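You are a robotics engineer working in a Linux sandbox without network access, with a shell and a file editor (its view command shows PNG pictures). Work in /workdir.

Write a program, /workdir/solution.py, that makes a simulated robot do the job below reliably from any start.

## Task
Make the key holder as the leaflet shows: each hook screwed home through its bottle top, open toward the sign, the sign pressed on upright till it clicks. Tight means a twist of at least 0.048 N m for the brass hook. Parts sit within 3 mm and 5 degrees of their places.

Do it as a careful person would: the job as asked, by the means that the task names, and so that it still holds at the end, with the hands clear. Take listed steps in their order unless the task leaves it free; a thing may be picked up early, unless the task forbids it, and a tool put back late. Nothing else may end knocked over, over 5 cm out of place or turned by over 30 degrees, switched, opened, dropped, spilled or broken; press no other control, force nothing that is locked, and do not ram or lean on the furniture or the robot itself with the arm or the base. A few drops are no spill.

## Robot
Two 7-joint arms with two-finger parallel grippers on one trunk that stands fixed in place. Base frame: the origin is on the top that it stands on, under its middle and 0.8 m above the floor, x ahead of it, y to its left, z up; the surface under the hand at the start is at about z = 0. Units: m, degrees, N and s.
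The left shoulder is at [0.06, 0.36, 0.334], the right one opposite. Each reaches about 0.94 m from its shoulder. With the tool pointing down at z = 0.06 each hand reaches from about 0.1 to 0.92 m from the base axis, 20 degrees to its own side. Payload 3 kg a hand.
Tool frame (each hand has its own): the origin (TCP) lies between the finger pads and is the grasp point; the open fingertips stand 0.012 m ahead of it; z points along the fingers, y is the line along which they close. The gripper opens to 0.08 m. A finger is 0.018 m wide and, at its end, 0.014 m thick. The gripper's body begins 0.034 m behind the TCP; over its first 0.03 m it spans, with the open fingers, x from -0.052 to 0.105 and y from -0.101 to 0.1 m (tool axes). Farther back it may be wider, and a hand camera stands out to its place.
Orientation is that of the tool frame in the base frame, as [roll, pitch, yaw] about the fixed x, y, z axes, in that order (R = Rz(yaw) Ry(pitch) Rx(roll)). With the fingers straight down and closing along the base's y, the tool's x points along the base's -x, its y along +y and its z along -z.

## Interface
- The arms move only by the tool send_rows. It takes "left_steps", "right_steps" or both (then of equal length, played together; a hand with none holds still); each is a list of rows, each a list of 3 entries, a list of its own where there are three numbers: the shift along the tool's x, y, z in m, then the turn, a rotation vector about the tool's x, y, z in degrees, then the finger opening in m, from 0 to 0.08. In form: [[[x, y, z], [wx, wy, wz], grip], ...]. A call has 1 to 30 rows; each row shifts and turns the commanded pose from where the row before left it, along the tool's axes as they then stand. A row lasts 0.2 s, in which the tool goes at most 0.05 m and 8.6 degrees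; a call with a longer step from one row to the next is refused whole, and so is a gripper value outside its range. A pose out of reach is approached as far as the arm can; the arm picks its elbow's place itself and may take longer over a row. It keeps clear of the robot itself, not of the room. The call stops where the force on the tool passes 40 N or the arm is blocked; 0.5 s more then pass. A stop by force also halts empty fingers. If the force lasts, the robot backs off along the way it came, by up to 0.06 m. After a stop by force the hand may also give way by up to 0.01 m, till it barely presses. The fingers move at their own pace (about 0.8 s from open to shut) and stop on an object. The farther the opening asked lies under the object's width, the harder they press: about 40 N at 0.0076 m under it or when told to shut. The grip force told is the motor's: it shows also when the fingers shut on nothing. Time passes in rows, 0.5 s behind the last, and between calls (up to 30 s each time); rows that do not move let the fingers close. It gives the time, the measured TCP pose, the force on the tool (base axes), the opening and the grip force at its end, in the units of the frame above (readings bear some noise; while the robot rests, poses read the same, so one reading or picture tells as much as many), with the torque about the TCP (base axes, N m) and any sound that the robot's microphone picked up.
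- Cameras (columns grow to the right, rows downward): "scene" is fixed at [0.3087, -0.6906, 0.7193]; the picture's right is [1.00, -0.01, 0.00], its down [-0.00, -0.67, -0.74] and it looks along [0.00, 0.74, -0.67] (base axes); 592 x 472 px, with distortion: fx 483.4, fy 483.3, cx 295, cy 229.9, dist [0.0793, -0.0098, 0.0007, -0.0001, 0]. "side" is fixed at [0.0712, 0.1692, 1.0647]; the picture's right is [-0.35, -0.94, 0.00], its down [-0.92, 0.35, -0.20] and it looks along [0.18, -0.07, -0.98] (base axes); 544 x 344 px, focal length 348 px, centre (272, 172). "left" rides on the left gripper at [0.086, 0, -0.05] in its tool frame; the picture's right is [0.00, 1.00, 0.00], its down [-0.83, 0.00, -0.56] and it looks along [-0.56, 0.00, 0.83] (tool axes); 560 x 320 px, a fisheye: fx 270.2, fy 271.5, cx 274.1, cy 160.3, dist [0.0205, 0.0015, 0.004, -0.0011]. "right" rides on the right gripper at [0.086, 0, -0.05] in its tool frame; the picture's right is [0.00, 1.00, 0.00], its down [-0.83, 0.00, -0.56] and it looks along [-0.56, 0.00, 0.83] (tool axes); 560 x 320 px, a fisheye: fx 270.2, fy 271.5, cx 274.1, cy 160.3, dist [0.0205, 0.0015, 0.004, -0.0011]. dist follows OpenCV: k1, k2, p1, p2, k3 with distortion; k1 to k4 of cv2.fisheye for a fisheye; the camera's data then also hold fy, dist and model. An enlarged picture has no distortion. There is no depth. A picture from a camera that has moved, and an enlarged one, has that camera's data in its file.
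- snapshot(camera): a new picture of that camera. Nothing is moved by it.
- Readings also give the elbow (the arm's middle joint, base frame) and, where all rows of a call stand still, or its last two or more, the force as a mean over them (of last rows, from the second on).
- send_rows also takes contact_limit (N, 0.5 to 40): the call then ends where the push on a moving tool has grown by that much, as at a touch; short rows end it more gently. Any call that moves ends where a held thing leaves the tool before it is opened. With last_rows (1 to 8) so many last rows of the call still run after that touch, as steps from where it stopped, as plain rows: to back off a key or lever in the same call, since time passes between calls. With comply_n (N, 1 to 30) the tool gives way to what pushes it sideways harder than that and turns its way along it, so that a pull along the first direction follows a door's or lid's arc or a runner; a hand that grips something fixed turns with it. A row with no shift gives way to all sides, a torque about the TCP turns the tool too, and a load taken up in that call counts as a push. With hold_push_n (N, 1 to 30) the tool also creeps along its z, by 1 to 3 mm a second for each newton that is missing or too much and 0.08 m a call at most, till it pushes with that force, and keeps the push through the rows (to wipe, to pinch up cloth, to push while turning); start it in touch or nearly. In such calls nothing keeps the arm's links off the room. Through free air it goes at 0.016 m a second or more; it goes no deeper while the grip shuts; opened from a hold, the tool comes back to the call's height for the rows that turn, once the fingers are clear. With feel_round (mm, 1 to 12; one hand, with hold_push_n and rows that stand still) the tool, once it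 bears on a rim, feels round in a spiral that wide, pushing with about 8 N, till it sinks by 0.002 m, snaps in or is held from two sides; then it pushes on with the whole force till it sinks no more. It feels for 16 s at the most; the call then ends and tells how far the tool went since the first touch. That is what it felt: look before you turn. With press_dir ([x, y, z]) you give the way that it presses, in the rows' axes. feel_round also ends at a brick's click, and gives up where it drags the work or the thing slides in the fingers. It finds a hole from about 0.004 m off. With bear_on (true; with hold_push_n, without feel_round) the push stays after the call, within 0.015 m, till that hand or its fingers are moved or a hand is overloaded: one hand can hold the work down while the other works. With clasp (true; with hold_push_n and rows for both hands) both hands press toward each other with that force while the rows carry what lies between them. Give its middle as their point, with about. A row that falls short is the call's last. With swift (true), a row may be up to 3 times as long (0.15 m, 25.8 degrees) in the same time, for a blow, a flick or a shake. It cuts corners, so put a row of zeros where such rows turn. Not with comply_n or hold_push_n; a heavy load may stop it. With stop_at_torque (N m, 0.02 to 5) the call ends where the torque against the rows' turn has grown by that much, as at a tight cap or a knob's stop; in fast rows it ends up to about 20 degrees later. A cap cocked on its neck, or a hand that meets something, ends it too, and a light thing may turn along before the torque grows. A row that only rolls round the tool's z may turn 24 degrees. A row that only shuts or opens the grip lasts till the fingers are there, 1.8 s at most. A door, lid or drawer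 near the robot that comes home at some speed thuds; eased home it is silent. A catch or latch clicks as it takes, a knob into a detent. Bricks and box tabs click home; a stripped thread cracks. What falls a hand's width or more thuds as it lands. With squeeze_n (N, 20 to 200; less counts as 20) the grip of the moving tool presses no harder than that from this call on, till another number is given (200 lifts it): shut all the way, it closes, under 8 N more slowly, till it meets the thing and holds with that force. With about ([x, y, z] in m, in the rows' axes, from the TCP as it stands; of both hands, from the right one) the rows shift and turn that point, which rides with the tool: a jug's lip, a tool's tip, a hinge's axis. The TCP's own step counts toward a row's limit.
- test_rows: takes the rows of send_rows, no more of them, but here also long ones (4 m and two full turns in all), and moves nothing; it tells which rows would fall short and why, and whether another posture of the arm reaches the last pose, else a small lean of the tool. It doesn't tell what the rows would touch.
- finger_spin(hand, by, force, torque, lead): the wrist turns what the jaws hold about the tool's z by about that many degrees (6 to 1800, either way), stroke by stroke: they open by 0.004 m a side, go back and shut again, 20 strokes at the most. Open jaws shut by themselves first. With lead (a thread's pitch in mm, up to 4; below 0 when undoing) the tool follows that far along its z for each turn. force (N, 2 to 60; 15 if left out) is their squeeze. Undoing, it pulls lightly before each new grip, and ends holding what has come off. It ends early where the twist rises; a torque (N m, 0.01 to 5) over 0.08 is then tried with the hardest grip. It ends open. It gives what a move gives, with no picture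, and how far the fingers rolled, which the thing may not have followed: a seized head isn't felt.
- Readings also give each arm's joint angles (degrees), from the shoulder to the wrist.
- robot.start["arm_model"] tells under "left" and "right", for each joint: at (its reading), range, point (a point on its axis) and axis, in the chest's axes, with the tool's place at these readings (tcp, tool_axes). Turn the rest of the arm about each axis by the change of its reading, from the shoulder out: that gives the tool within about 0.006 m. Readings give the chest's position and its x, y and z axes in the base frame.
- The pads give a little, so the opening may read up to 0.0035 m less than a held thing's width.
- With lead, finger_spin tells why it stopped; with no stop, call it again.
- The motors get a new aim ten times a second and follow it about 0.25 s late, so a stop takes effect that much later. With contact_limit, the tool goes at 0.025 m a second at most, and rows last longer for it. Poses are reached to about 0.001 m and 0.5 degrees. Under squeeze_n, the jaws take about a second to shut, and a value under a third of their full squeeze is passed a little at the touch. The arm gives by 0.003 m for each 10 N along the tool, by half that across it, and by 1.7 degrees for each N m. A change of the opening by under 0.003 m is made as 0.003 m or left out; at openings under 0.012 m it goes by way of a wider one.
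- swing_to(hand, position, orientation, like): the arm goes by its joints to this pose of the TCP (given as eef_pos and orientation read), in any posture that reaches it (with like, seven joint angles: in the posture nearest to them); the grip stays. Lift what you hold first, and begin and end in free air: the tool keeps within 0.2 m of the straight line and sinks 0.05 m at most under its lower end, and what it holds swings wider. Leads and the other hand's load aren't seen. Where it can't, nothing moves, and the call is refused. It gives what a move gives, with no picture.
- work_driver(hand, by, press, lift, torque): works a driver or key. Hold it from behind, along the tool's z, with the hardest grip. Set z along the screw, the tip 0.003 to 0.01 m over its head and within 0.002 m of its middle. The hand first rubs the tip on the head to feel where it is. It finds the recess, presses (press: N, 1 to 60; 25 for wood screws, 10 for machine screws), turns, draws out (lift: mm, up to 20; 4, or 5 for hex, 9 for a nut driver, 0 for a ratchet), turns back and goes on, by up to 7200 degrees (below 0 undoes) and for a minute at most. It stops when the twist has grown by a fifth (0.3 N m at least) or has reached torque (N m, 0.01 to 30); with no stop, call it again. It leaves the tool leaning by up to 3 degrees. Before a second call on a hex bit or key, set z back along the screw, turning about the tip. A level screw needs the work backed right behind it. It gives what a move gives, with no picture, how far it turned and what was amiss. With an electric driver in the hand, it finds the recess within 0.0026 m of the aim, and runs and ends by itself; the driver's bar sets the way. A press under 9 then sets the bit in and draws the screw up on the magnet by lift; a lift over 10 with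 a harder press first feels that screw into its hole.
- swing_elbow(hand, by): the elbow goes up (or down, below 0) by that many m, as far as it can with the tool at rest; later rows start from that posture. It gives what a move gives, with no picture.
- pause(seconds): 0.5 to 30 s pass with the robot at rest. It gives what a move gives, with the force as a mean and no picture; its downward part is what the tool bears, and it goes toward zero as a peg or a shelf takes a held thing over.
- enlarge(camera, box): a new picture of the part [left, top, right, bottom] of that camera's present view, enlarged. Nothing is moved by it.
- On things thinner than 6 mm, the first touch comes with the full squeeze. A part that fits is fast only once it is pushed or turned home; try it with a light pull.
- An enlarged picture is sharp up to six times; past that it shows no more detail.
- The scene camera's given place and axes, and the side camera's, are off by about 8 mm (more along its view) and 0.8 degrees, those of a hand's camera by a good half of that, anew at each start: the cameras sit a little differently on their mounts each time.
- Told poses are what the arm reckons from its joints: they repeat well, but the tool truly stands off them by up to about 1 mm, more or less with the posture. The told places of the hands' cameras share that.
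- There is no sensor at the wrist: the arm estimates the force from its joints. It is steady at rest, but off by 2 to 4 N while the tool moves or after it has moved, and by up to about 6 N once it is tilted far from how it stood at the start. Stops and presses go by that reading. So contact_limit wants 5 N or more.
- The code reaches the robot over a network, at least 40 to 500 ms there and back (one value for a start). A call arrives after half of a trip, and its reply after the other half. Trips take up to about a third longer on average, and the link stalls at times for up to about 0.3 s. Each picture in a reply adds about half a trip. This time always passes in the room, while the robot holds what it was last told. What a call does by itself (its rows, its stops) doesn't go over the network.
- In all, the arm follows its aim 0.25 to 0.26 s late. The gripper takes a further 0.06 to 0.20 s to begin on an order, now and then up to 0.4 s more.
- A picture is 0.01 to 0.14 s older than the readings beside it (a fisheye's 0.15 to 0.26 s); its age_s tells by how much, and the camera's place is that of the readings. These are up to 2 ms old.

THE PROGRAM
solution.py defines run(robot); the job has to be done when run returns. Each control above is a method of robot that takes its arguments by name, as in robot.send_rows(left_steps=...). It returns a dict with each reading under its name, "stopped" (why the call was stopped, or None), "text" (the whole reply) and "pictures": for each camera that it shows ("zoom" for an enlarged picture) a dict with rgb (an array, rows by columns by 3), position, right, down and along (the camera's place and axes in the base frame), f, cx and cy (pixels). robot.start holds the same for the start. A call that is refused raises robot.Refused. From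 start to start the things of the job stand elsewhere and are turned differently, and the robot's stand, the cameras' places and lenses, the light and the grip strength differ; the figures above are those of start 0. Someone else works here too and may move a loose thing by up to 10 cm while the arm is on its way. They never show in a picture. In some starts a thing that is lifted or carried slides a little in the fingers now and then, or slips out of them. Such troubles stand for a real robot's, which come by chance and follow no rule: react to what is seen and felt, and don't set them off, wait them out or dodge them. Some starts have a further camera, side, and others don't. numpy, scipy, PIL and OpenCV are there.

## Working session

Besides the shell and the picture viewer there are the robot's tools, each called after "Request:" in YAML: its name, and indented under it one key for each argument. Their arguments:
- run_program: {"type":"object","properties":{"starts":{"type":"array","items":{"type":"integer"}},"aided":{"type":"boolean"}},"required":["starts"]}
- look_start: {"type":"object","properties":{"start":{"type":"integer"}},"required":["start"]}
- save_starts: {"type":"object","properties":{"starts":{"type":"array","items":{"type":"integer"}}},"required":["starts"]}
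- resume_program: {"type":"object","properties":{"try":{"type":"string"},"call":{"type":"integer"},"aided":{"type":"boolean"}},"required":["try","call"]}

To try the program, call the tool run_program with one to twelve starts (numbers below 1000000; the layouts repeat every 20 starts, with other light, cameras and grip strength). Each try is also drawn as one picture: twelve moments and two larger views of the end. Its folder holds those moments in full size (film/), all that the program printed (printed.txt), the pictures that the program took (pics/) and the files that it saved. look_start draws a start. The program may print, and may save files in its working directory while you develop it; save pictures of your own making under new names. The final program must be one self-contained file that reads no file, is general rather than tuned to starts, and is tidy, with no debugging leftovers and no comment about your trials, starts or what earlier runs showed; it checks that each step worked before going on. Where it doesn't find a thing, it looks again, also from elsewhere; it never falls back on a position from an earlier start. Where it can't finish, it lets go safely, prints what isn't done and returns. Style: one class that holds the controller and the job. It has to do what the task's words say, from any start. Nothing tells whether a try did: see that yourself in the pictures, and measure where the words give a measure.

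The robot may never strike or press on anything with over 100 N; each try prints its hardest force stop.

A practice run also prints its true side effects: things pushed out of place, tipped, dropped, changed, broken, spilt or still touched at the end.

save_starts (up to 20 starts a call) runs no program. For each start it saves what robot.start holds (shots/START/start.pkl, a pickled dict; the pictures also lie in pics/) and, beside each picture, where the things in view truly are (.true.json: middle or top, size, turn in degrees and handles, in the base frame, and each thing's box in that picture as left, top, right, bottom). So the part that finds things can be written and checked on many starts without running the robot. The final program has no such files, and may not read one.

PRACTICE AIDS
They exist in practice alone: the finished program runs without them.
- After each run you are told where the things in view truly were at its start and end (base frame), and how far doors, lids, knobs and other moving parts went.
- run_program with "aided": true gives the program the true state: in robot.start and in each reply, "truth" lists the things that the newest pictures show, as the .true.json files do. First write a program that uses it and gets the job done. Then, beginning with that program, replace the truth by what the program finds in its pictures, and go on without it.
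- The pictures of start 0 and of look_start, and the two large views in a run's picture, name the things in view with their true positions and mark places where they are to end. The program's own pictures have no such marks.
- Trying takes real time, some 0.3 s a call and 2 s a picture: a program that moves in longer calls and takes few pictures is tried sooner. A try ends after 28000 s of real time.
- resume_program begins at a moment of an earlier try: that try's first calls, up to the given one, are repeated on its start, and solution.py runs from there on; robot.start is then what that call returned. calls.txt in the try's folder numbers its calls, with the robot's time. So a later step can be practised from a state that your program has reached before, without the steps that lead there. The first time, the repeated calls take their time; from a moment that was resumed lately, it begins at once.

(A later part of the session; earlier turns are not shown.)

Request:
run_program:
  starts: [62,63,64,66,68,72,74,76,81,91,95,99]

```text
start 62: the program ran to its end; ended at 1197 s after 528 calls; force stops 0; side effects: none; picture: runs/033_start62/film.png
truly, at the start (base frame, m): drilled red top middle [0.402, 0.191, 0.015], turned 16.0 degrees; drilled orange top middle [0.394, 0.267, 0.012], turned -159.0 degrees; drilled yellow top middle [0.423, 0.137, 0.015], turned -144.0 degrees; drilled green top middle [0.218, 0.183, 0.015], turned -128.0 degrees; drilled blue top middle [0.203, 0.266, 0.012], turned 41.0 degrees; brass hook middle [0.425, 0.06, 0.061], turned -90.0 degrees; brass hook middle [0.425, -0.015, 0.061], turned -90.0 degrees; brass hook middle [0.425, -0.09, 0.061], turned -90.0 degrees; brass hook middle [0.425, -0.165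, 0.061], turned -90.0 degrees; brass hook middle [0.425, -0.24, 0.061], turned -90.0 degrees; white sign middle [0.366, -0.368, 0.016], turned -56.0 degrees; key holder leaflet middle [0.705, -0.025, 0.133], turned -96.0 degrees; key holder board middle [0.33, -0.09, 0.017], turned -90.0 degrees; teal plaque middle [0.295, -0.09, 0.022], turned -90.0 degrees; orange spray button middle [0.77, -0.57, 0.19], slid to -0.0 (shut 0.0, open 0.003); cordless screwdriver middle [0.488, -0.607, 0.13], turned -28.0 degrees
truly, at the end (base frame, m): drilled red top middle [0.274, 0.061, 0.029], turned 16.0 degrees; drilled orange top middle [0.273, -0.014, 0.029], turned 129.0 degrees; drilled yellow top middle [0.273, -0.089, 0.029], turned 168.0 degrees; drilled green top middle [0.273, -0.164, 0.029], turned -154.0 degrees; drilled blue top middle [0.271, -0.239, 0.029], turned -13.0 degrees; brass hook middle [0.274, 0.061, 0.063], turned -91.0 degrees; brass hook middle [0.273, -0.014, 0.063], turned -90.0 degrees; brass hook middle [0.273, -0.089, 0.063], turned -90.0 degrees; brass hook middle [0.272, -0.164, 0.063], turned -90.0 degrees; brass hook middle [0.272, -0.239, 0.063], turned -90.0 degrees; white sign middle [0.327, -0.09, 0.034], turned -90.0 degrees; cordless screwdriver middle [0.488, -0.607, 0.13], turned -28.0 degrees; bit holder middle [0.57, -0.651, 0.189], turned to 0.0 degrees (shut 0.0, open 360.0); screwdriver trigger middle [0.498, -0.612, 0.14], slid to -0.0 (shut 0.0, open 0.008); battery pack middle [0.487, -0.607, 0.03], turned -28.0 degrees; silver top board middle [0.36, 0.545, 0.024], turned -89.0 degrees
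truly, parts that move: orange spray button slides from 0 (shut) to 3 (open) mm: -0 at the start, -0 to -0 on the way, -0 at the end; direction switch slides from 0 (shut) to 8 (open) mm: 0 at the start, 0 to 0 on the way, 0 at the end; bit holder turns from 0 (shut) to 360 (open) degrees: 0 at the start, 0 to 0 on the way, 0 at the end; screwdriver trigger slides from 0 (shut) to 8 (open) mm: -0 at the start, -0 to -0 on the way, -0 at the end
The key holder is made.

start 63: the program ran to its end; ended at 1153 s after 492 calls; force stops 0; side effects: none; picture: runs/033_start63/film.png
truly, at the start (base frame, m): drilled red top middle [0.302, 0.266, 0.012], turned -35.0 degrees; drilled orange top middle [0.187, -0.034, 0.015], turned -23.0 degrees; drilled yellow top middle [0.201, 0.029, 0.015], turned 44.0 degrees; drilled green top middle [0.37, 0.142, 0.015], turned 95.0 degrees; drilled blue top middle [0.179, 0.213, 0.012], turned 37.0 degrees; brass hook middle [0.425, 0.06, 0.061], turned -90.0 degrees; brass hook middle [0.425, -0.015, 0.061], turned -90.0 degrees; brass hook middle [0.425, -0.09, 0.061], turned -90.0 degrees; brass hook middle [0.425, -0.165, 0.061], turned -90.0 degrees; brass hook middle [0.425, -0.24, 0.061], turned -90.0 degrees; white sign middle [0.398, -0.364, 0.016], turned -125.0 degrees; key holder leaflet middle [0.648, 0.057, 0.133], turned -94.0 degrees; cordless screwdriver middle [0.488, -0.607, 0.13], turned -28.0 degrees; direction switch middle [0.483, -0.609, 0.16], slid to 0.0 (shut 0.0, open 0.008); key holder board middle [0.33, -0.09, 0.017], turned -90.0 degrees; screwdriver trigger middle [0.498, -0.612, 0.14], slid to -0.0 (shut 0.0, open 0.008)
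truly, at the end (base frame, m): drilled red top middle [0.274, 0.061, 0.029], turned -52.0 degrees; drilled orange top middle [0.274, -0.014, 0.029], turned -38.0 degrees; drilled yellow top middle [0.274, -0.089, 0.029], turned 29.0 degrees; drilled green top middle [0.274, -0.164, 0.029], turned 65.0 degrees; drilled blue top middle [0.274, -0.239, 0.029], turned -1.0 degrees; brass hook middle [0.274, 0.061, 0.063], turned -90.0 degrees; brass hook middle [0.274, -0.014, 0.063], turned -90.0 degrees; brass hook middle [0.274, -0.089, 0.063], turned -90.0 degrees; brass hook middle [0.274, -0.164, 0.063], turned -90.0 degrees; brass hook middle [0.274, -0.239, 0.063], turned -90.0 degrees; white sign middle [0.328, -0.089, 0.034], turned -90.0 degrees; cordless screwdriver middle [0.488, -0.607, 0.13], turned -28.0 degrees; bit holder middle [0.57, -0.651, 0.189], turned to 0.0 degrees (shut 0.0, open 360.0); battery pack middle [0.487, -0.607, 0.03], turned -28.0 degrees; silver top board middle [0.36, 0.545, 0.024], turned -88.0 degrees; orange spray button middle [0.77, -0.57, 0.19], slid to -0.0 (shut 0.0, open 0.003)
truly, parts that move: direction switch slides from 0 (shut) to 8 (open) mm: 0 at the start, 0 to 0 on the way, 0 at the end; screwdriver trigger slides from 0 (shut) to 8 (open) mm: -0 at the start, -0 to -0 on the way, -0 at the end; bit holder turns from 0 (shut) to 360 (open) degrees: 0 at the start, 0 to 0 on the way, 0 at the end; orange spray button slides from 0 (shut) to 3 (open) mm: -0 at the start, -0 to -0 on the way, -0 at the end
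The key holder is made.

start 64: the program ran to its end; ended at 1025 s after 458 calls; force stops 0; side effects: none; picture: runs/033_start64/film.png
truly, at the start (base frame, m): drilled red top middle [0.189, 0.205, 0.015], turned -31.0 degrees; drilled orange top middle [0.303, 0.287, 0.015], turned 45.0 degrees; drilled yellow top middle [0.418, 0.327, 0.006], turned 47.0 degrees; drilled green top middle [0.383, 0.166, 0.015], turned 121.0 degrees; drilled blue top middle [0.195, 0.059, 0.015], turned -173.0 degrees; brass hook middle [0.425, 0.11, 0.061], turned -90.0 degrees; brass hook middle [0.425, 0.035, 0.061], turned -90.0 degrees; brass hook middle [0.425, -0.04, 0.061], turned -90.0 degrees; brass hook middle [0.425, -0.115, 0.061], turned -90.0 degrees; brass hook middle [0.425, -0.19, 0.061], turned -90.0 degrees; white sign middle [0.272, -0.292, 0.016], turned -19.0 degrees; key holder leaflet middle [0.655, 0.133, 0.133], turned -101.0 degrees; orange spray button middle [0.77, -0.52, 0.19], slid to -0.0 (shut 0.0, open 0.003); key holder board middle [0.33, -0.04, 0.017], turned -90.0 degrees; cordless screwdriver middle [0.488, -0.557, 0.13], turned -28.0 degrees; screwdriver trigger middle [0.498, -0.562, 0.14], slid to -0.0 (shut 0.0, open 0.008)
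truly, at the end (base frame, m): drilled red top middle [0.275, 0.11, 0.029], turned -45.0 degrees; drilled orange top middle [0.274, 0.035, 0.029], turned 31.0 degrees; drilled yellow top middle [0.273, -0.04, 0.029], turned -10.0 degrees; drilled green top middle [0.273, -0.115, 0.029], turned 92.0 degrees; drilled blue top middle [0.272, -0.191, 0.029], turned -174.0 degrees; brass hook middle [0.274, 0.109, 0.063], turned -90.0 degrees; brass hook middle [0.274, 0.034, 0.063], turned -90.0 degrees; brass hook middle [0.273, -0.041, 0.063], turned -90.0 degrees; brass hook middle [0.273, -0.116, 0.063], turned -89.0 degrees; brass hook middle [0.272, -0.191, 0.063], turned -90.0 degrees; white sign middle [0.327, -0.041, 0.034], turned -90.0 degrees; direction switch middle [0.483, -0.559, 0.16], slid to 0.0 (shut 0.0, open 0.008); cordless screwdriver middle [0.488, -0.557, 0.13], turned -28.0 degrees; bit holder middle [0.57, -0.601, 0.189], turned to 0.0 degrees (shut 0.0, open 360.0); screwdriver trigger middle [0.498, -0.562, 0.14], slid to -0.0 (shut 0.0, open 0.008); silver top board middle [0.36, 0.595, 0.024], turned -88.0 degrees
truly, parts that move: orange spray button slides from 0 (shut) to 3 (open) mm: -0 at the start, -0 to -0 on the way, -0 at the end; screwdriver trigger slides from 0 (shut) to 8 (open) mm: -0 at the start, -0 to -0 on the way, -0 at the end; bit holder turns from 0 (shut) to 360 (open) degrees: 0 at the start, 0 to 0 on the way, 0 at the end; direction switch slides from 0 (shut) to 8 (open) mm: 0 at the start, 0 to 0 on the way, 0 at the end
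The key holder is made.

start 66: the program ran to its end; ended at 1015 s after 483 calls; force stops 0; side effects: none; picture: runs/033_start66/film.png
truly, at the start (base frame, m): drilled red top middle [0.343, 0.305, 0.015], turned 125.0 degrees; drilled orange top middle [0.434, 0.308, 0.015], turned -129.0 degrees; drilled yellow top middle [0.258, 0.287, 0.015], turned 102.0 degrees; drilled green top middle [0.199, 0.013, 0.015], turned 171.0 degrees; drilled blue top middle [0.208, 0.235, 0.015], turned -81.0 degrees; brass hook middle [0.425, 0.11, 0.061], turned -90.0 degrees; brass hook middle [0.425, 0.035, 0.061], turned -90.0 degrees; brass hook middle [0.425, -0.04, 0.061], turned -90.0 degrees; brass hook middle [0.425, -0.115, 0.061], turned -90.0 degrees; brass hook middle [0.425, -0.19, 0.061], turned -90.0 degrees; white sign middle [0.265, -0.307, 0.016], turned -56.0 degrees; key holder leaflet middle [0.64, 0.099, 0.133], turned -87.0 degrees; key holder board middle [0.33, -0.04, 0.017], turned -90.0 degrees; teal plaque middle [0.295, -0.04, 0.022], turned -90.0 degrees; silver top board middle [0.36, 0.595, 0.024], turned -88.0 degrees
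truly, at the end (base frame, m): drilled red top middle [0.276, 0.111, 0.029], turned 125.0 degrees; drilled orange top middle [0.275, 0.036, 0.029], turned -128.0 degrees; drilled yellow top middle [0.275, -0.039, 0.029], turned 87.0 degrees; drilled green top middle [0.275, -0.114, 0.029], turned 155.0 degrees; drilled blue top middle [0.275, -0.189, 0.029], turned -95.0 degrees; brass hook middle [0.275, 0.111, 0.063], turned -90.0 degrees; brass hook middle [0.275, 0.036, 0.063], turned -90.0 degrees; brass hook middle [0.275, -0.039, 0.063], turned -90.0 degrees; brass hook middle [0.275, -0.114, 0.063], turned -90.0 degrees; brass hook middle [0.275, -0.189, 0.063], turned -90.0 degrees; white sign middle [0.329, -0.039, 0.034], turned -90.0 degrees; direction switch middle [0.483, -0.559, 0.16], slid to 0.0 (shut 0.0, open 0.008); bit holder middle [0.57, -0.601, 0.189], turned to 0.0 degrees (shut 0.0, open 360.0); cordless screwdriver middle [0.488, -0.557, 0.13], turned -28.0 degrees; silver top board middle [0.36, 0.595, 0.024], turned -88.0 degrees; battery pack middle [0.487, -0.557, 0.03], turned -28.0 degrees
truly, parts that move: bit holder turns from 0 (shut) to 360 (open) degrees: 0 at the start, 0 to 0 on the way, 0 at the end; screwdriver trigger slides from 0 (shut) to 8 (open) mm: -0 at the start, -0 to -0 on the way, -0 at the end; direction switch slides from 0 (shut) to 8 (open) mm: 0 at the start, 0 to 0 on the way, 0 at the end
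The key holder is made.

start 68: the program ran to its end; ended at 1417 s after 623 calls; force stops 0; side effects: none; picture: runs/033_start68/film.png
truly, at the start (base frame, m): drilled red top middle [0.386, 0.192, 0.015], turned 47.0 degrees; drilled orange top middle [0.379, 0.107, 0.015], turned -7.0 degrees; drilled yellow top middle [0.189, 0.252, 0.015], turned 41.0 degrees; drilled green top middle [0.215, 0.158, 0.015], turned 168.0 degrees; drilled blue top middle [0.326, 0.254, 0.015], turned -11.0 degrees; brass hook middle [0.425, 0.06, 0.061], turned -90.0 degrees; brass hook middle [0.425, -0.015, 0.061], turned -90.0 degrees; brass hook middle [0.425, -0.09, 0.061], turned -90.0 degrees; brass hook middle [0.425, -0.165, 0.061], turned -90.0 degrees; brass hook middle [0.425, -0.24, 0.061], turned -90.0 degrees; white sign middle [0.3, -0.405, 0.016], turned 76.0 degrees; key holder leaflet middle [0.688, 0.014, 0.133], turned -98.0 degrees; key holder board middle [0.33, -0.09, 0.017], turned -90.0 degrees; teal plaque middle [0.295, -0.09, 0.022], turned -90.0 degrees; cordless screwdriver middle [0.488, -0.607, 0.13], turned -28.0 degrees; direction switch middle [0.483, -0.609, 0.16], slid to 0.0 (shut 0.0, open 0.008)
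truly, at the end (base frame, m): drilled red top middle [0.275, 0.06, 0.029], turned 61.0 degrees; drilled orange top middle [0.274, -0.015, 0.029], turned -21.0 degrees; drilled yellow top middle [0.273, -0.09, 0.029], turned 10.0 degrees; drilled green top middle [0.274, -0.165, 0.029], turned 136.0 degrees; drilled blue top middle [0.274, -0.24, 0.029], turned -54.0 degrees; brass hook middle [0.274, 0.06, 0.063], turned -91.0 degrees; brass hook middle [0.274, -0.015, 0.063], turned -90.0 degrees; brass hook middle [0.274, -0.09, 0.063], turned -90.0 degrees; brass hook middle [0.273, -0.165, 0.063], turned -90.0 degrees; brass hook middle [0.273, -0.24, 0.063], turned -90.0 degrees; white sign middle [0.327, -0.09, 0.034], turned -90.0 degrees; cordless screwdriver middle [0.488, -0.607, 0.13], turned -28.0 degrees; bit holder middle [0.57, -0.651, 0.189], turned to 0.0 degrees (shut 0.0, open 360.0); battery pack middle [0.487, -0.607, 0.03], turned -28.0 degrees; silver top board middle [0.36, 0.545, 0.024], turned -88.0 degrees; orange spray button middle [0.77, -0.57, 0.19], slid to -0.0 (shut 0.0, open 0.003)
truly, parts that move: direction switch slides from 0 (shut) to 8 (open) mm: 0 at the start, 0 to 0 on the way, 0 at the end; bit holder turns from 0 (shut) to 360 (open) degrees: 0 at the start, 0 to 0 on the way, 0 at the end; screwdriver trigger slides from 0 (shut) to 8 (open) mm: -0 at the start, -0 to -0 on the way, -0 at the end; orange spray button slides from 0 (shut) to 3 (open) mm: -0 at the start, -0 to -0 on the way, -0 at the end
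A step went wrong: the orange top doesn't show clearly
A step went wrong: the orange top doesn't show clearly
The key holder is made.

start 72: the program ran to its end; ended at 1129 s after 535 calls; force stops 0; side effects: none; picture: runs/033_start72/film.png
truly, at the start (base frame, m): drilled red top middle [0.178, 0.154, 0.012], turned 173.0 degrees; drilled orange top middle [0.18, 0.317, 0.013], turned 6.0 degrees; drilled yellow top middle [0.424, 0.321, 0.015], turned 55.0 degrees; drilled green top middle [0.398, 0.243, 0.015], turned 60.0 degrees; drilled blue top middle [0.241, 0.33, 0.015], turned 132.0 degrees; brass hook middle [0.425, 0.16, 0.061], turned -90.0 degrees; brass hook middle [0.425, 0.085, 0.061], turned -90.0 degrees; brass hook middle [0.425, 0.01, 0.061], turned -90.0 degrees; brass hook middle [0.425, -0.065, 0.061], turned -90.0 degrees; brass hook middle [0.425, -0.14, 0.061], turned -90.0 degrees; white sign middle [0.3, -0.349, 0.013], turned -179.0 degrees; key holder leaflet middle [0.614, 0.116, 0.133], turned -90.0 degrees; key holder board middle [0.33, 0.01, 0.017], turned -90.0 degrees; teal plaque middle [0.295, 0.01, 0.022], turned -90.0 degrees
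truly, at the end (base frame, m): drilled red top middle [0.274, 0.16, 0.029], turned 137.0 degrees; drilled orange top middle [0.273, 0.085, 0.029], turned 126.0 degrees; drilled yellow top middle [0.273, 0.01, 0.029], turned -3.0 degrees; drilled green top middle [0.273, -0.066, 0.029], turned 13.0 degrees; drilled blue top middle [0.272, -0.14, 0.029], turned 12.0 degrees; brass hook middle [0.274, 0.16, 0.063], turned -90.0 degrees; brass hook middle [0.273, 0.085, 0.063], turned -90.0 degrees; brass hook middle [0.273, 0.01, 0.063], turned -91.0 degrees; brass hook middle [0.272, -0.065, 0.063], turned -90.0 degrees; brass hook middle [0.272, -0.14, 0.063], turned -90.0 degrees; white sign middle [0.327, 0.009, 0.034], turned -90.0 degrees; bit holder middle [0.57, -0.551, 0.189], turned to 0.0 degrees (shut 0.0, open 360.0); direction switch middle [0.483, -0.509, 0.16], slid to 0.0 (shut 0.0, open 0.008); cordless screwdriver middle [0.488, -0.507, 0.13], turned -28.0 degrees; silver top board middle [0.36, 0.645, 0.024], turned -89.0 degrees; battery pack middle [0.487, -0.507, 0.03], turned -28.0 degrees
truly, parts that move: bit holder turns from 0 (shut) to 360 (open) degrees: 0 at the start, 0 to 0 on the way, 0 at the end; direction switch slides from 0 (shut) to 8 (open) mm: 0 at the start, 0 to 0 on the way, 0 at the end; screwdriver trigger slides from 0 (shut) to 8 (open) mm: -0 at the start, -0 to -0 on the way, -0 at the end
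A step went wrong: stopped in row 1 (right hand): the arm was blocked (arm near the robot's body); the commanded pose is now the measured one
The key holder is made.

start 74: the program ran to its end; ended at 1023 s after 463 calls; force stops 0; side effects: none; picture: runs/033_start74/film.png
truly, at the start (base frame, m): drilled red top middle [0.314, 0.247, 0.015], turned 92.0 degrees; drilled orange top middle [0.366, 0.261, 0.015], turned 14.0 degrees; drilled yellow top middle [0.219, 0.26, 0.015], turned -45.0 degrees; drilled green top middle [0.191, 0.034, 0.015], turned 48.0 degrees; drilled blue top middle [0.384, 0.367, 0.012], turned 80.0 degrees; brass hook middle [0.425, 0.16, 0.061], turned -90.0 degrees; brass hook middle [0.425, 0.085, 0.061], turned -90.0 degrees; brass hook middle [0.425, 0.01, 0.061], turned -90.0 degrees; brass hook middle [0.425, -0.065, 0.061], turned -90.0 degrees; brass hook middle [0.425, -0.14, 0.061], turned -90.0 degrees; white sign middle [0.398, -0.322, 0.016], turned 69.0 degrees; key holder leaflet middle [0.694, 0.173, 0.133], turned -73.0 degrees; orange spray button middle [0.77, -0.47, 0.19], slid to -0.0 (shut 0.0, open 0.003); key holder board middle [0.33, 0.01, 0.017], turned -90.0 degrees; cordless screwdriver middle [0.488, -0.507, 0.13], turned -28.0 degrees; direction switch middle [0.483, -0.509, 0.16], slid to 0.0 (shut 0.0, open 0.008)
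truly, at the end (base frame, m): drilled red top middle [0.274, 0.16, 0.029], turned 93.0 degrees; drilled orange top middle [0.274, 0.085, 0.029], turned 12.0 degrees; drilled yellow top middle [0.274, 0.01, 0.029], turned -61.0 degrees; drilled green top middle [0.273, -0.065, 0.029], turned 33.0 degrees; drilled blue top middle [0.272, -0.141, 0.029], turned -8.0 degrees; brass hook middle [0.274, 0.159, 0.063], turned -91.0 degrees; brass hook middle [0.274, 0.084, 0.063], turned -91.0 degrees; brass hook middle [0.273, 0.009, 0.063], turned -91.0 degrees; brass hook middle [0.273, -0.066, 0.063], turned -90.0 degrees; brass hook middle [0.273, -0.141, 0.063], turned -90.0 degrees; white sign middle [0.327, 0.009, 0.034], turned -90.0 degrees; bit holder middle [0.57, -0.551, 0.189], turned to 0.0 degrees (shut 0.0, open 360.0); direction switch middle [0.483, -0.509, 0.16], slid to 0.0 (shut 0.0, open 0.008); cordless screwdriver middle [0.488, -0.507, 0.13], turned -28.0 degrees; screwdriver trigger middle [0.498, -0.512, 0.14], slid to -0.0 (shut 0.0, open 0.008); silver top board middle [0.36, 0.645, 0.024], turned -89.0 degrees
truly, parts that move: orange spray button slides from 0 (shut) to 3 (open) mm: -0 at the start, -0 to -0 on the way, -0 at the end; direction switch slides from 0 (shut) to 8 (open) mm: 0 at the start, 0 to 0 on the way, 0 at the end; bit holder turns from 0 (shut) to 360 (open) degrees: 0 at the start, 0 to 0 on the way, 0 at the end; screwdriver trigger slides from 0 (shut) to 8 (open) mm: -0 at the start, -0 to -0 on the way, -0 at the end
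The key holder is made.

start 76: the program ran to its end; ended at 347 s after 159 calls; force stops 0; side effects: none; picture: runs/033_start76/film.png
truly, at the start (base frame, m): drilled red top middle [0.434, 0.368, 0.012], turned -177.0 degrees; drilled orange top middle [0.187, 0.043, 0.015], turned 81.0 degrees; drilled yellow top middle [0.202, 0.1, 0.015], turned 160.0 degrees; drilled green top middle [0.196, 0.365, 0.013], turned -147.0 degrees; drilled blue top middle [0.261, 0.316, 0.015], turned 46.0 degrees; brass hook middle [0.425, 0.16, 0.061], turned -90.0 degrees; brass hook middle [0.425, 0.085, 0.061], turned -90.0 degrees; brass hook middle [0.425, 0.01, 0.061], turned -90.0 degrees; brass hook middle [0.425, -0.065, 0.061], turned -90.0 degrees; brass hook middle [0.425, -0.14, 0.061], turned -90.0 degrees; white sign middle [0.323, -0.292, 0.016], turned -151.0 degrees; key holder leaflet middle [0.688, 0.096, 0.133], turned -75.0 degrees; wooden hanger middle [0.668, 0.649, 0.006], turned -88.0 degrees; key holder board middle [0.33, 0.01, 0.017], turned -90.0 degrees; silver top board middle [0.36, 0.645, 0.024], turned -89.0 degrees; orange spray button middle [0.77, -0.47, 0.19], slid to -0.0 (shut 0.0, open 0.003)
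truly, at the end (base frame, m): drilled red top middle [0.272, 0.16, 0.029], turned 140.0 degrees; drilled orange top middle [0.273, 0.084, 0.029], turned 96.0 degrees; drilled yellow top middle [0.274, 0.009, 0.029], turned 145.0 degrees; drilled green top middle [0.196, 0.365, 0.013], turned -147.0 degrees; drilled blue top middle [0.261, 0.316, 0.015], turned 46.0 degrees; brass hook middle [0.425, 0.16, 0.061], turned -90.0 degrees; brass hook middle [0.425, 0.085, 0.061], turned -90.0 degrees; brass hook middle [0.425, 0.01, 0.061], turned -90.0 degrees; brass hook middle [0.425, -0.065, 0.061], turned -90.0 degrees; brass hook middle [0.425, -0.14, 0.061], turned -90.0 degrees; white sign middle [0.323, -0.292, 0.016], turned -151.0 degrees; bit holder middle [0.57, -0.551, 0.189], turned to 0.0 degrees (shut 0.0, open 360.0); direction switch middle [0.483, -0.509, 0.16], slid to 0.0 (shut 0.0, open 0.008); cordless screwdriver middle [0.488, -0.507, 0.13], turned -28.0 degrees; silver top board middle [0.36, 0.645, 0.024], turned -89.0 degrees; battery pack middle [0.487, -0.507, 0.03], turned -28.0 degrees
truly, parts that move: orange spray button slides from 0 (shut) to 3 (open) mm: -0 at the start, -0 to -0 on the way, -0 at the end; bit holder turns from 0 (shut) to 360 (open) degrees: 0 at the start, 0 to 0 on the way, 0 at the end; direction switch slides from 0 (shut) to 8 (open) mm: 0 at the start, 0 to 0 on the way, 0 at the end; screwdriver trigger slides from 0 (shut) to 8 (open) mm: -0 at the start, -0 to -0 on the way, -0 at the end
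A step went wrong: no hand can get at the green top
A step went wrong: no hand can get at the green top
A step went wrong: no hand can get at the green top
A step went wrong: no hand can get at the green top
A step went wrong: no hand can get at the green top
A step went wrong: no hand can get at the green top
A step went wrong: no hand can get at the green top
A step went wrong: no hand can get at the green top
A step went wrong: no hand can get at the green top
A step went wrong: no hand can get at the green top
Not done: the green top is not in place; the blue top is not in place; the sign is not in place; the red hook is not in place; the orange hook is not in place; the yellow hook is not in place; the green hook is not in place; the blue hook is not in place.

start 81: the program ran to its end; ended at 984 s after 457 calls; force stops 0; side effects: none; picture: runs/033_start81/film.png
truly, at the start (base frame, m): drilled red top middle [0.279, 0.387, 0.015], turned 156.0 degrees; drilled orange top middle [0.384, 0.416, 0.012], turned -129.0 degrees; drilled yellow top middle [0.469, 0.394, 0.015], turned -92.0 degrees; drilled green top middle [0.422, 0.319, 0.015], turned 160.0 degrees; drilled blue top middle [0.189, 0.126, 0.015], turned -178.0 degrees; brass hook middle [0.425, 0.21, 0.061], turned -90.0 degrees; brass hook middle [0.425, 0.135, 0.061], turned -90.0 degrees; brass hook middle [0.425, 0.06, 0.061], turned -90.0 degrees; brass hook middle [0.425, -0.015, 0.061], turned -90.0 degrees; brass hook middle [0.425, -0.09, 0.061], turned -90.0 degrees; white sign middle [0.372, -0.236, 0.016], turned -81.0 degrees; key holder leaflet middle [0.655, 0.186, 0.133], turned -82.0 degrees; silver top board middle [0.36, 0.695, 0.024], turned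 -89.0 degrees; key holder board middle [0.33, 0.06, 0.017], turned -90.0 degrees
truly, at the end (base frame, m): drilled red top middle [0.272, 0.21, 0.029], turned 155.0 degrees; drilled orange top middle [0.272, 0.135, 0.029], turned 158.0 degrees; drilled yellow top middle [0.272, 0.06, 0.029], turned -153.0 degrees; drilled green top middle [0.272, -0.015, 0.029], turned 100.0 degrees; drilled blue top middle [0.272, -0.091, 0.029], turned 151.0 degrees; brass hook middle [0.273, 0.21, 0.063], turned -90.0 degrees; brass hook middle [0.272, 0.135, 0.063], turned -90.0 degrees; brass hook middle [0.272, 0.06, 0.063], turned -90.0 degrees; brass hook middle [0.272, -0.015, 0.063], turned -90.0 degrees; brass hook middle [0.272, -0.09, 0.063], turned -90.0 degrees; white sign middle [0.326, 0.059, 0.034], turned -90.0 degrees; bit holder middle [0.57, -0.501, 0.189], turned to 0.0 degrees (shut 0.0, open 360.0); direction switch middle [0.483, -0.459, 0.16], slid to 0.0 (shut 0.0, open 0.008); cordless screwdriver middle [0.488, -0.457, 0.13], turned -28.0 degrees; screwdriver trigger middle [0.498, -0.462, 0.14], slid to -0.0 (shut 0.0, open 0.008); sponge middle [0.475, -0.65, 0.016]
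truly, parts that move: direction switch slides from 0 (shut) to 8 (open) mm: 0 at the start, 0 to 0 on the way, 0 at the end; screwdriver trigger slides from 0 (shut) to 8 (open) mm: -0 at the start, -0 to -0 on the way, -0 at the end; bit holder turns from 0 (shut) to 360 (open) degrees: 0 at the start, 0 to 0 on the way, 0 at the end
The key holder is made.

start 91: the program ran to its end; ended at 416 s after 156 calls; force stops 0; side effects: none; picture: runs/033_start91/film.png
truly, at the start (base frame, m): drilled red top middle [0.308, 0.219, 0.015], turned -88.0 degrees; drilled orange top middle [0.397, 0.212, 0.015], turned -74.0 degrees; drilled yellow top middle [0.284, 0.319, 0.011], turned -94.0 degrees; drilled green top middle [0.462, 0.276, 0.015], turned -148.0 degrees; drilled blue top middle [0.339, 0.27, 0.015], turned -134.0 degrees; brass hook middle [0.425, 0.11, 0.061], turned -90.0 degrees; brass hook middle [0.425, 0.035, 0.061], turned -90.0 degrees; brass hook middle [0.425, -0.04, 0.061], turned -90.0 degrees; brass hook middle [0.425, -0.115, 0.061], turned -90.0 degrees; brass hook middle [0.425, -0.19, 0.061], turned -90.0 degrees; white sign middle [0.209, -0.084, 0.016], turned -89.0 degrees; key holder leaflet middle [0.651, 0.139, 0.133], turned -98.0 degrees; silver top board middle [0.36, 0.595, 0.024], turned -88.0 degrees; key holder board middle [0.33, -0.04, 0.017], turned -90.0 degrees; wooden hanger middle [0.668, 0.599, 0.006], turned -88.0 degrees; teal plaque middle [0.295, -0.04, 0.022], turned -90.0 degrees
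truly, at the end (base frame, m): drilled red top middle [0.273, 0.109, 0.029], turned -70.0 degrees; drilled orange top middle [0.273, 0.035, 0.029], turned -74.0 degrees; drilled yellow top middle [0.273, -0.04, 0.029], turned 174.0 degrees; drilled green top middle [0.462, 0.276, 0.015], turned -148.0 degrees; drilled blue top middle [0.339, 0.27, 0.015], turned -134.0 degrees; brass hook middle [0.425, 0.11, 0.061], turned -90.0 degrees; brass hook middle [0.425, 0.035, 0.061], turned -90.0 degrees; brass hook middle [0.425, -0.04, 0.061], turned -90.0 degrees; brass hook middle [0.425, -0.115, 0.061], turned -90.0 degrees; brass hook middle [0.425, -0.19, 0.061], turned -90.0 degrees; white sign middle [0.209, -0.084, 0.016], turned -89.0 degrees; direction switch middle [0.483, -0.559, 0.16], slid to 0.0 (shut 0.0, open 0.008); bit holder middle [0.57, -0.601, 0.189], turned to 0.0 degrees (shut 0.0, open 360.0); cordless screwdriver middle [0.488, -0.557, 0.13], turned -28.0 degrees; silver top board middle [0.36, 0.595, 0.024], turned -88.0 degrees; battery pack middle [0.487, -0.557, 0.03], turned -28.0 degrees
truly, parts that move: orange spray button slides from 0 (shut) to 3 (open) mm: -0 at the start, -0 to -0 on the way, -0 at the end; bit holder turns from 0 (shut) to 360 (open) degrees: 0 at the start, 0 to 0 on the way, 0 at the end; screwdriver trigger slides from 0 (shut) to 8 (open) mm: -0 at the start, -0 to -0 on the way, -0 at the end; direction switch slides from 0 (shut) to 8 (open) mm: 0 at the start, 0 to 0 on the way, 0 at the end
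A step went wrong: no hand can get at the green top
A step went wrong: no hand can get at the green top
A step went wrong: no hand can get at the green top
A step went wrong: no hand can get at the green top
A step went wrong: no hand can get at the green top
A step went wrong: no hand can get at the green top
A step went wrong: no hand can get at the green top
A step went wrong: no hand can get at the green top
A step went wrong: no hand can get at the green top
A step went wrong: no hand can get at the green top
Not done: the green top is not in place; the blue top is not in place; the sign is not in place; the red hook is not in place; the orange hook is not in place; the yellow hook is not in place; the green hook is not in place; the blue hook is not in place.

start 95: the program ran to its end; ended at 1090 s after 510 calls; force stops 0; side effects: none; picture: runs/033_start95/film.png
truly, at the start (base frame, m): drilled red top middle [0.428, 0.294, 0.015], turned 165.0 degrees; drilled orange top middle [0.414, 0.365, 0.013], turned -7.0 degrees; drilled yellow top middle [0.379, 0.27, 0.015], turned -105.0 degrees; drilled green top middle [0.196, 0.304, 0.015], turned -136.0 degrees; drilled blue top middle [0.18, 0.202, 0.013], turned 73.0 degrees; brass hook middle [0.425, 0.16, 0.061], turned -90.0 degrees; brass hook middle [0.425, 0.085, 0.061], turned -90.0 degrees; brass hook middle [0.425, 0.01, 0.061], turned -90.0 degrees; brass hook middle [0.425, -0.065, 0.061], turned -90.0 degrees; brass hook middle [0.425, -0.14, 0.061], turned -90.0 degrees; white sign middle [0.278, -0.307, 0.016], turned 65.0 degrees; key holder leaflet middle [0.709, 0.097, 0.133], turned -95.0 degrees; key holder board middle [0.33, 0.01, 0.017], turned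 -90.0 degrees; teal plaque middle [0.295, 0.01, 0.022], turned -90.0 degrees; cordless screwdriver middle [0.488, -0.507, 0.13], turned -28.0 degrees; direction switch middle [0.483, -0.509, 0.16], slid to 0.0 (shut 0.0, open 0.008)
truly, at the end (base frame, m): drilled red top middle [0.274, 0.16, 0.029], turned 166.0 degrees; drilled orange top middle [0.274, 0.085, 0.029], turned -85.0 degrees; drilled yellow top middle [0.273, 0.01, 0.029], turned -149.0 degrees; drilled green top middle [0.272, -0.065, 0.029], turned -150.0 degrees; drilled blue top middle [0.272, -0.14, 0.029], turned 70.0 degrees; brass hook middle [0.274, 0.16, 0.063], turned -90.0 degrees; brass hook middle [0.274, 0.085, 0.063], turned -91.0 degrees; brass hook middle [0.273, 0.01, 0.063], turned -91.0 degrees; brass hook middle [0.273, -0.065, 0.063], turned -90.0 degrees; brass hook middle [0.272, -0.14, 0.063], turned -90.0 degrees; white sign middle [0.327, 0.01, 0.034], turned -90.0 degrees; bit holder middle [0.57, -0.551, 0.189], turned to 0.0 degrees (shut 0.0, open 360.0); direction switch middle [0.483, -0.509, 0.16], slid to 0.0 (shut 0.0, open 0.008); cordless screwdriver middle [0.488, -0.507, 0.13], turned -28.0 degrees; screwdriver trigger middle [0.498, -0.512, 0.14], slid to -0.0 (shut 0.0, open 0.008); silver top board middle [0.36, 0.645, 0.024], turned -89.0 degrees
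truly, parts that move: direction switch slides from 0 (shut) to 8 (open) mm: 0 at the start, 0 to 0 on the way, 0 at the end; bit holder turns from 0 (shut) to 360 (open) degrees: 0 at the start, 0 to 0 on the way, 0 at the end; screwdriver trigger slides from 0 (shut) to 8 (open) mm: -0 at the start, -0 to -0 on the way, -0 at the end
The key holder is made.

start 99: the program ran to its end; ended at 1125 s after 498 calls; force stops 0; side effects: none; picture: runs/033_start99/film.png
truly, at the start (base frame, m): drilled red top middle [0.41, 0.415, 0.013], turned -41.0 degrees; drilled orange top middle [0.199, 0.183, 0.015], turned 46.0 degrees; drilled yellow top middle [0.201, 0.298, 0.015], turned -39.0 degrees; drilled green top middle [0.26, 0.415, 0.013], turned 8.0 degrees; drilled blue top middle [0.357, 0.418, 0.012], turned 87.0 degrees; brass hook middle [0.425, 0.21, 0.061], turned -90.0 degrees; brass hook middle [0.425, 0.135, 0.061], turned -90.0 degrees; brass hook middle [0.425, 0.06, 0.061], turned -90.0 degrees; brass hook middle [0.425, -0.015, 0.061], turned -90.0 degrees; brass hook middle [0.425, -0.09, 0.061], turned -90.0 degrees; white sign middle [0.253, -0.192, 0.016], turned 149.0 degrees; key holder leaflet middle [0.694, 0.189, 0.133], turned -88.0 degrees; key holder board middle [0.33, 0.06, 0.017], turned -90.0 degrees; teal plaque middle [0.295, 0.06, 0.022], turned -90.0 degrees; silver top board middle [0.36, 0.695, 0.024], turned -89.0 degrees; wooden hanger middle [0.668, 0.699, 0.006], turned -88.0 degrees
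truly, at the end (base frame, m): drilled red top middle [0.271, 0.208, 0.029], turned -123.0 degrees; drilled orange top middle [0.271, 0.134, 0.029], turned 32.0 degrees; drilled yellow top middle [0.272, 0.058, 0.029], turned -53.0 degrees; drilled green top middle [0.272, -0.017, 0.029], turned -95.0 degrees; drilled blue top middle [0.272, -0.092, 0.029], turned -17.0 degrees; brass hook middle [0.272, 0.208, 0.063], turned -90.0 degrees; brass hook middle [0.272, 0.133, 0.063], turned -90.0 degrees; brass hook middle [0.272, 0.058, 0.063], turned -90.0 degrees; brass hook middle [0.272, -0.017, 0.063], turned -90.0 degrees; brass hook middle [0.272, -0.092, 0.063], turned -90.0 degrees; white sign middle [0.326, 0.058, 0.034], turned -90.0 degrees; bit holder middle [0.57, -0.501, 0.189], turned to 0.0 degrees (shut 0.0, open 360.0); direction switch middle [0.483, -0.459, 0.16], slid to 0.0 (shut 0.0, open 0.008); cordless screwdriver middle [0.488, -0.457, 0.13], turned -28.0 degrees; screwdriver trigger middle [0.498, -0.462, 0.14], slid to -0.0 (shut 0.0, open 0.008); sponge middle [0.475, -0.65, 0.016]
truly, parts that move: direction switch slides from 0 (shut) to 8 (open) mm: 0 at the start, 0 to 0 on the way, 0 at the end; screwdriver trigger slides from 0 (shut) to 8 (open) mm: -0 at the start, -0 to -0 on the way, -0 at the end; orange spray button slides from 0 (shut) to 3 (open) mm: -0 at the start, -0 to -0 on the way, -0 at the end; bit holder turns from 0 (shut) to 360 (open) degrees: 0 at the start, 0 to 0 on the way, 0 at the end
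The key holder is made.
```

```bash
cd /workdir; ls; wc -l src/*; cat src/a_head.py
```

```text
dev
pics
runs
shots
solution.py
src
start0
tmp
   84 src/a_head.py
  323 src/b_control.py
  386 src/c_camera.py
  192 src/d_find.py
  323 src/e_job.py
  304 src/f_hook.py
   88 src/g_run.py
 1700 total
"""Makes the key holder: tops into their seats, the sign onto its pegs, the hooks screwed home.

Poses are 4 x 4 matrices, lengths are metres and angles degrees. The plaque's frame lies on the
table under its middle, with x toward the hook rack and y toward the red seat.
"""
import re

import cv2
import numpy as np
from scipy.optimize import least_squares
from scipy.spatial.transform import Rotation

MM = 0.001
UP = np.array([0.0, 0.0, 1.0])

# The arms: side of the trunk, and the turn that the last joint allows, counted from straight out.
SIDE, OTHER = {'left': 1, 'right': -1}, {'left': 'right', 'right': 'left'}
WRIST_RANGE = {'left': (-29, 299), 'right': (61, 389)}
WRIST_BACK, WRIST_ASIDE = 0.207, 0.088
ARM_SPAN = (0.2, 0.705)
UPRIGHT_RADIUS = 0.091
PARK_OUT, PARK_ASIDE, PARK_HEIGHT = 0.37, 0.24, 0.38
FINGERTIP = 0.012
GAP = 0.038
GOES = 10
LEANS = (0, 15, -15, 30, -30, 40, 50)
FINE_LEANS = LEANS + (-37, -22, -7, 7, 22, 35, 43, 46, 48, 52, 54, 57)

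# Solids as (x from, x to, y from, y to, z from, z to): the hand in the tool's frame, ...
HAND = [(-0.022, 0.022, -0.102, 0.102, -0.11, -0.034), (-0.032, 0.032, -0.06, 0.06, -0.11, -0.06),
        (-0.052, -0.026, -0.016, 0.016, -0.081, -0.046), (0.068, 0.095, -0.022, 0.022, -0.085, -0.049),
        (0.032, 0.106, -0.022, 0.022, -0.095, -0.06)]
FOREARM = (-0.06, 0.06, -0.06, 0.06, -0.30, -0.12)
# ... in the plaque's frame the board with what is fixed on it ...
BOARD = (-0.11, 0.18, -0.35, 0.35, 0.0, 0.009)
PLAQUE = (-0.055, 0.055, -0.19, 0.19, 0.009, 0.027)
RACK = (0.115, 0.145, -0.19, 0.19, 0.009, 0.032)
FITTINGS = [(-0.069, 0.069, -0.115, 0.115, 0.009, 0.018), (-0.034, 0.034, -0.205, 0.205, 0.009, 0.018),
            (0.154, 0.175, -0.3, 0.3, 0.009, 0.033), (0.028, 0.036, 0.036, 0.044, 0.027, 0.035),
            (0.028, 0.036, -0.044, -0.036, 0.027, 0.035), RACK]
# ... and the room left to the things on either side of the board, and to the leaflet that leans behind it.
KEEP_OUT = [(0.09, 0.7, -1.0, -0.46, 0.0, 0.23), (-0.11, 0.09, -1.0, -0.48, 0.0, 0.035),
            (-0.15, 0.7, 0.45, 1.0, 0.0, 0.035)]
LEAFLET, LEAFLET_X, LEAFLET_LEAN = (0.0, 0.3, -0.25, 0.5, -0.1, 0.315), 0.215, 28

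# The leaflet's order of the tops, with each one's hue, the leeway of that hue and its least saturation.
TOPS = {'red': (0, 11, 0.25), 'orange': (22, 7, 0.4), 'yellow': (56, 15, 0.2),
        'green': (126, 19, 0.18), 'blue': (224, 20, 0.15)}
TEAL, BRASS, WOOD = (178, 16, 0.25), (46, 12, 0.5), (30, 14, 0.2)
SEAT_X, SEAT_PITCH, SEAT_FLOOR, SEAT_RADIUS, PILOT_RADIUS = -0.022, 0.075, 0.023, 0.016, 0.0019
TOP_RADIUS, TOP_HEIGHT, TOP_HOLE, TOP_GRIP = 0.015, 0.012, 0.0025, 0.0173
TOP_PROFILE = [(0.0149, 0.0), (0.0147, 0.011), (0.01455, 0.0116), (0.0137, 0.012)]

SIGN = (-0.06, 0.06, -0.015, 0.015, 0.0, 0.014)
SIGN_X, SIGN_GRIP = 0.032, 0.016
PEG_Y = 0.04
PEG_PROFILE = [(0.004, 0.0), (0.004, 0.006), (0.00275, 0.008)]
LETTERS = [np.array(outline) * MM for outline in (
    [(-20.5, 10.3), (-20.5, -10.2), (-16.4, -10.2), (-16.4, -0.6), (-14.3, -10.2), (-10.2, -10.2), (-12.8, 0.9),
     (-10.5, 10.3), (-14.6, 10.3), (-16.4, 2.4), (-16.4, 10.3)],
    [(-9.3, 10.3), (-9.3, -10.2), (-0.9, -10.2), (-0.9, -6.2), (-5.2, -6.2), (-5.2, -1.5), (-1.3, -1.5), (-1.3, 2.4),
     (-5.2, 2.4), (-5.2, 6.3), (-1.1, 6.3), (-1.1, 10.3)],
    [(-0.2, 10.3), (2.9, -3.3), (2.9, -10.2), (6.7, -10.2), (6.7, -3.3), (9.9, 10.3), (5.9, 10.3), (4.8, 3.6),
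     (3.7, 10.3)],
    [(15.4, 10.5), (12.8, 10.0), (11.4, 8.8), (10.6, 6.8), (10.7, 4.0), (11.7, 1.6), (15.9, -2.8), (16.5, -4.3),
     (16.4, -6.2), (15.5, -6.9), (14.5, -6.1), (14.5, -2.6), (10.6, -2.6), (10.7, -6.0), (11.3, -8.3), (13.0, -9.9),
     (15.7, -10.5), (18.3, -9.9), (19.7, -8.5), (20.5, -5.9), (20.5, -2.8), (19.4, -0.2), (15.2, 4.1), (14.4, 5.9),
     (15.3, 7.0), (16.3, 6.3), (16.4, 4.4), (20.4, 4.4), (20.2, 6.9), (19.4, 8.8), (17.8, 10.1)])]

# A hook, from the top of its loop down, with x the way that it is open.
RACK_X, HOOK_RACKED, HOOK_SET, HOOK_HOME = 0.13, 0.108, 0.113, 0.11
HOOK_LOOP = (-0.025, 0.025, -0.005, 0.005, -0.046, 0.002)
HOOK_SHANK = (-0.005, 0.005, -0.005, 0.005, -0.096, -0.046)
WIRE_RADIUS, HOOK_TIP = 0.00165, np.array([0.0, 0.0, -0.0968])
WIRE = np.array([(x, 0, z) for x, z in (
    (21.5, -31), (22.6, -20.5), (20.1, -12.5), (14.5, -5), (5.3, -1), (-4.2, -0.5), (-13.2, -4.2), (-19.7, -11),
    (-22.7, -20), (-22.5, -29), (-18.2, -37.7), (-3.5, -49.7), (0, -55.7), (0, -73))]) * MM
COLLAR_PROFILE = [(0.00165, -0.073), (0.0048, -0.0752), (0.0048, -0.076)]
THREAD_PROFILE = [(0.00175, -0.085), (0.00175, -0.0928), (0.0001, -0.0968)]
NUDGES = np.array([(x, y, 0) for x, y in (
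    (0, 0), (0, 0), (1.5, 0), (-1.5, 0), (0, 1.5), (0, -1.5), (3, 0), (-3, 0))]) * MM
HALF_TURNS, PAST_HOME, CLEAR_OF_LOOP, HOOK_GAP = 12, 8, 0.06, 0.02
HANDING_OVER = (0.38, 0.0, 0.26)
```

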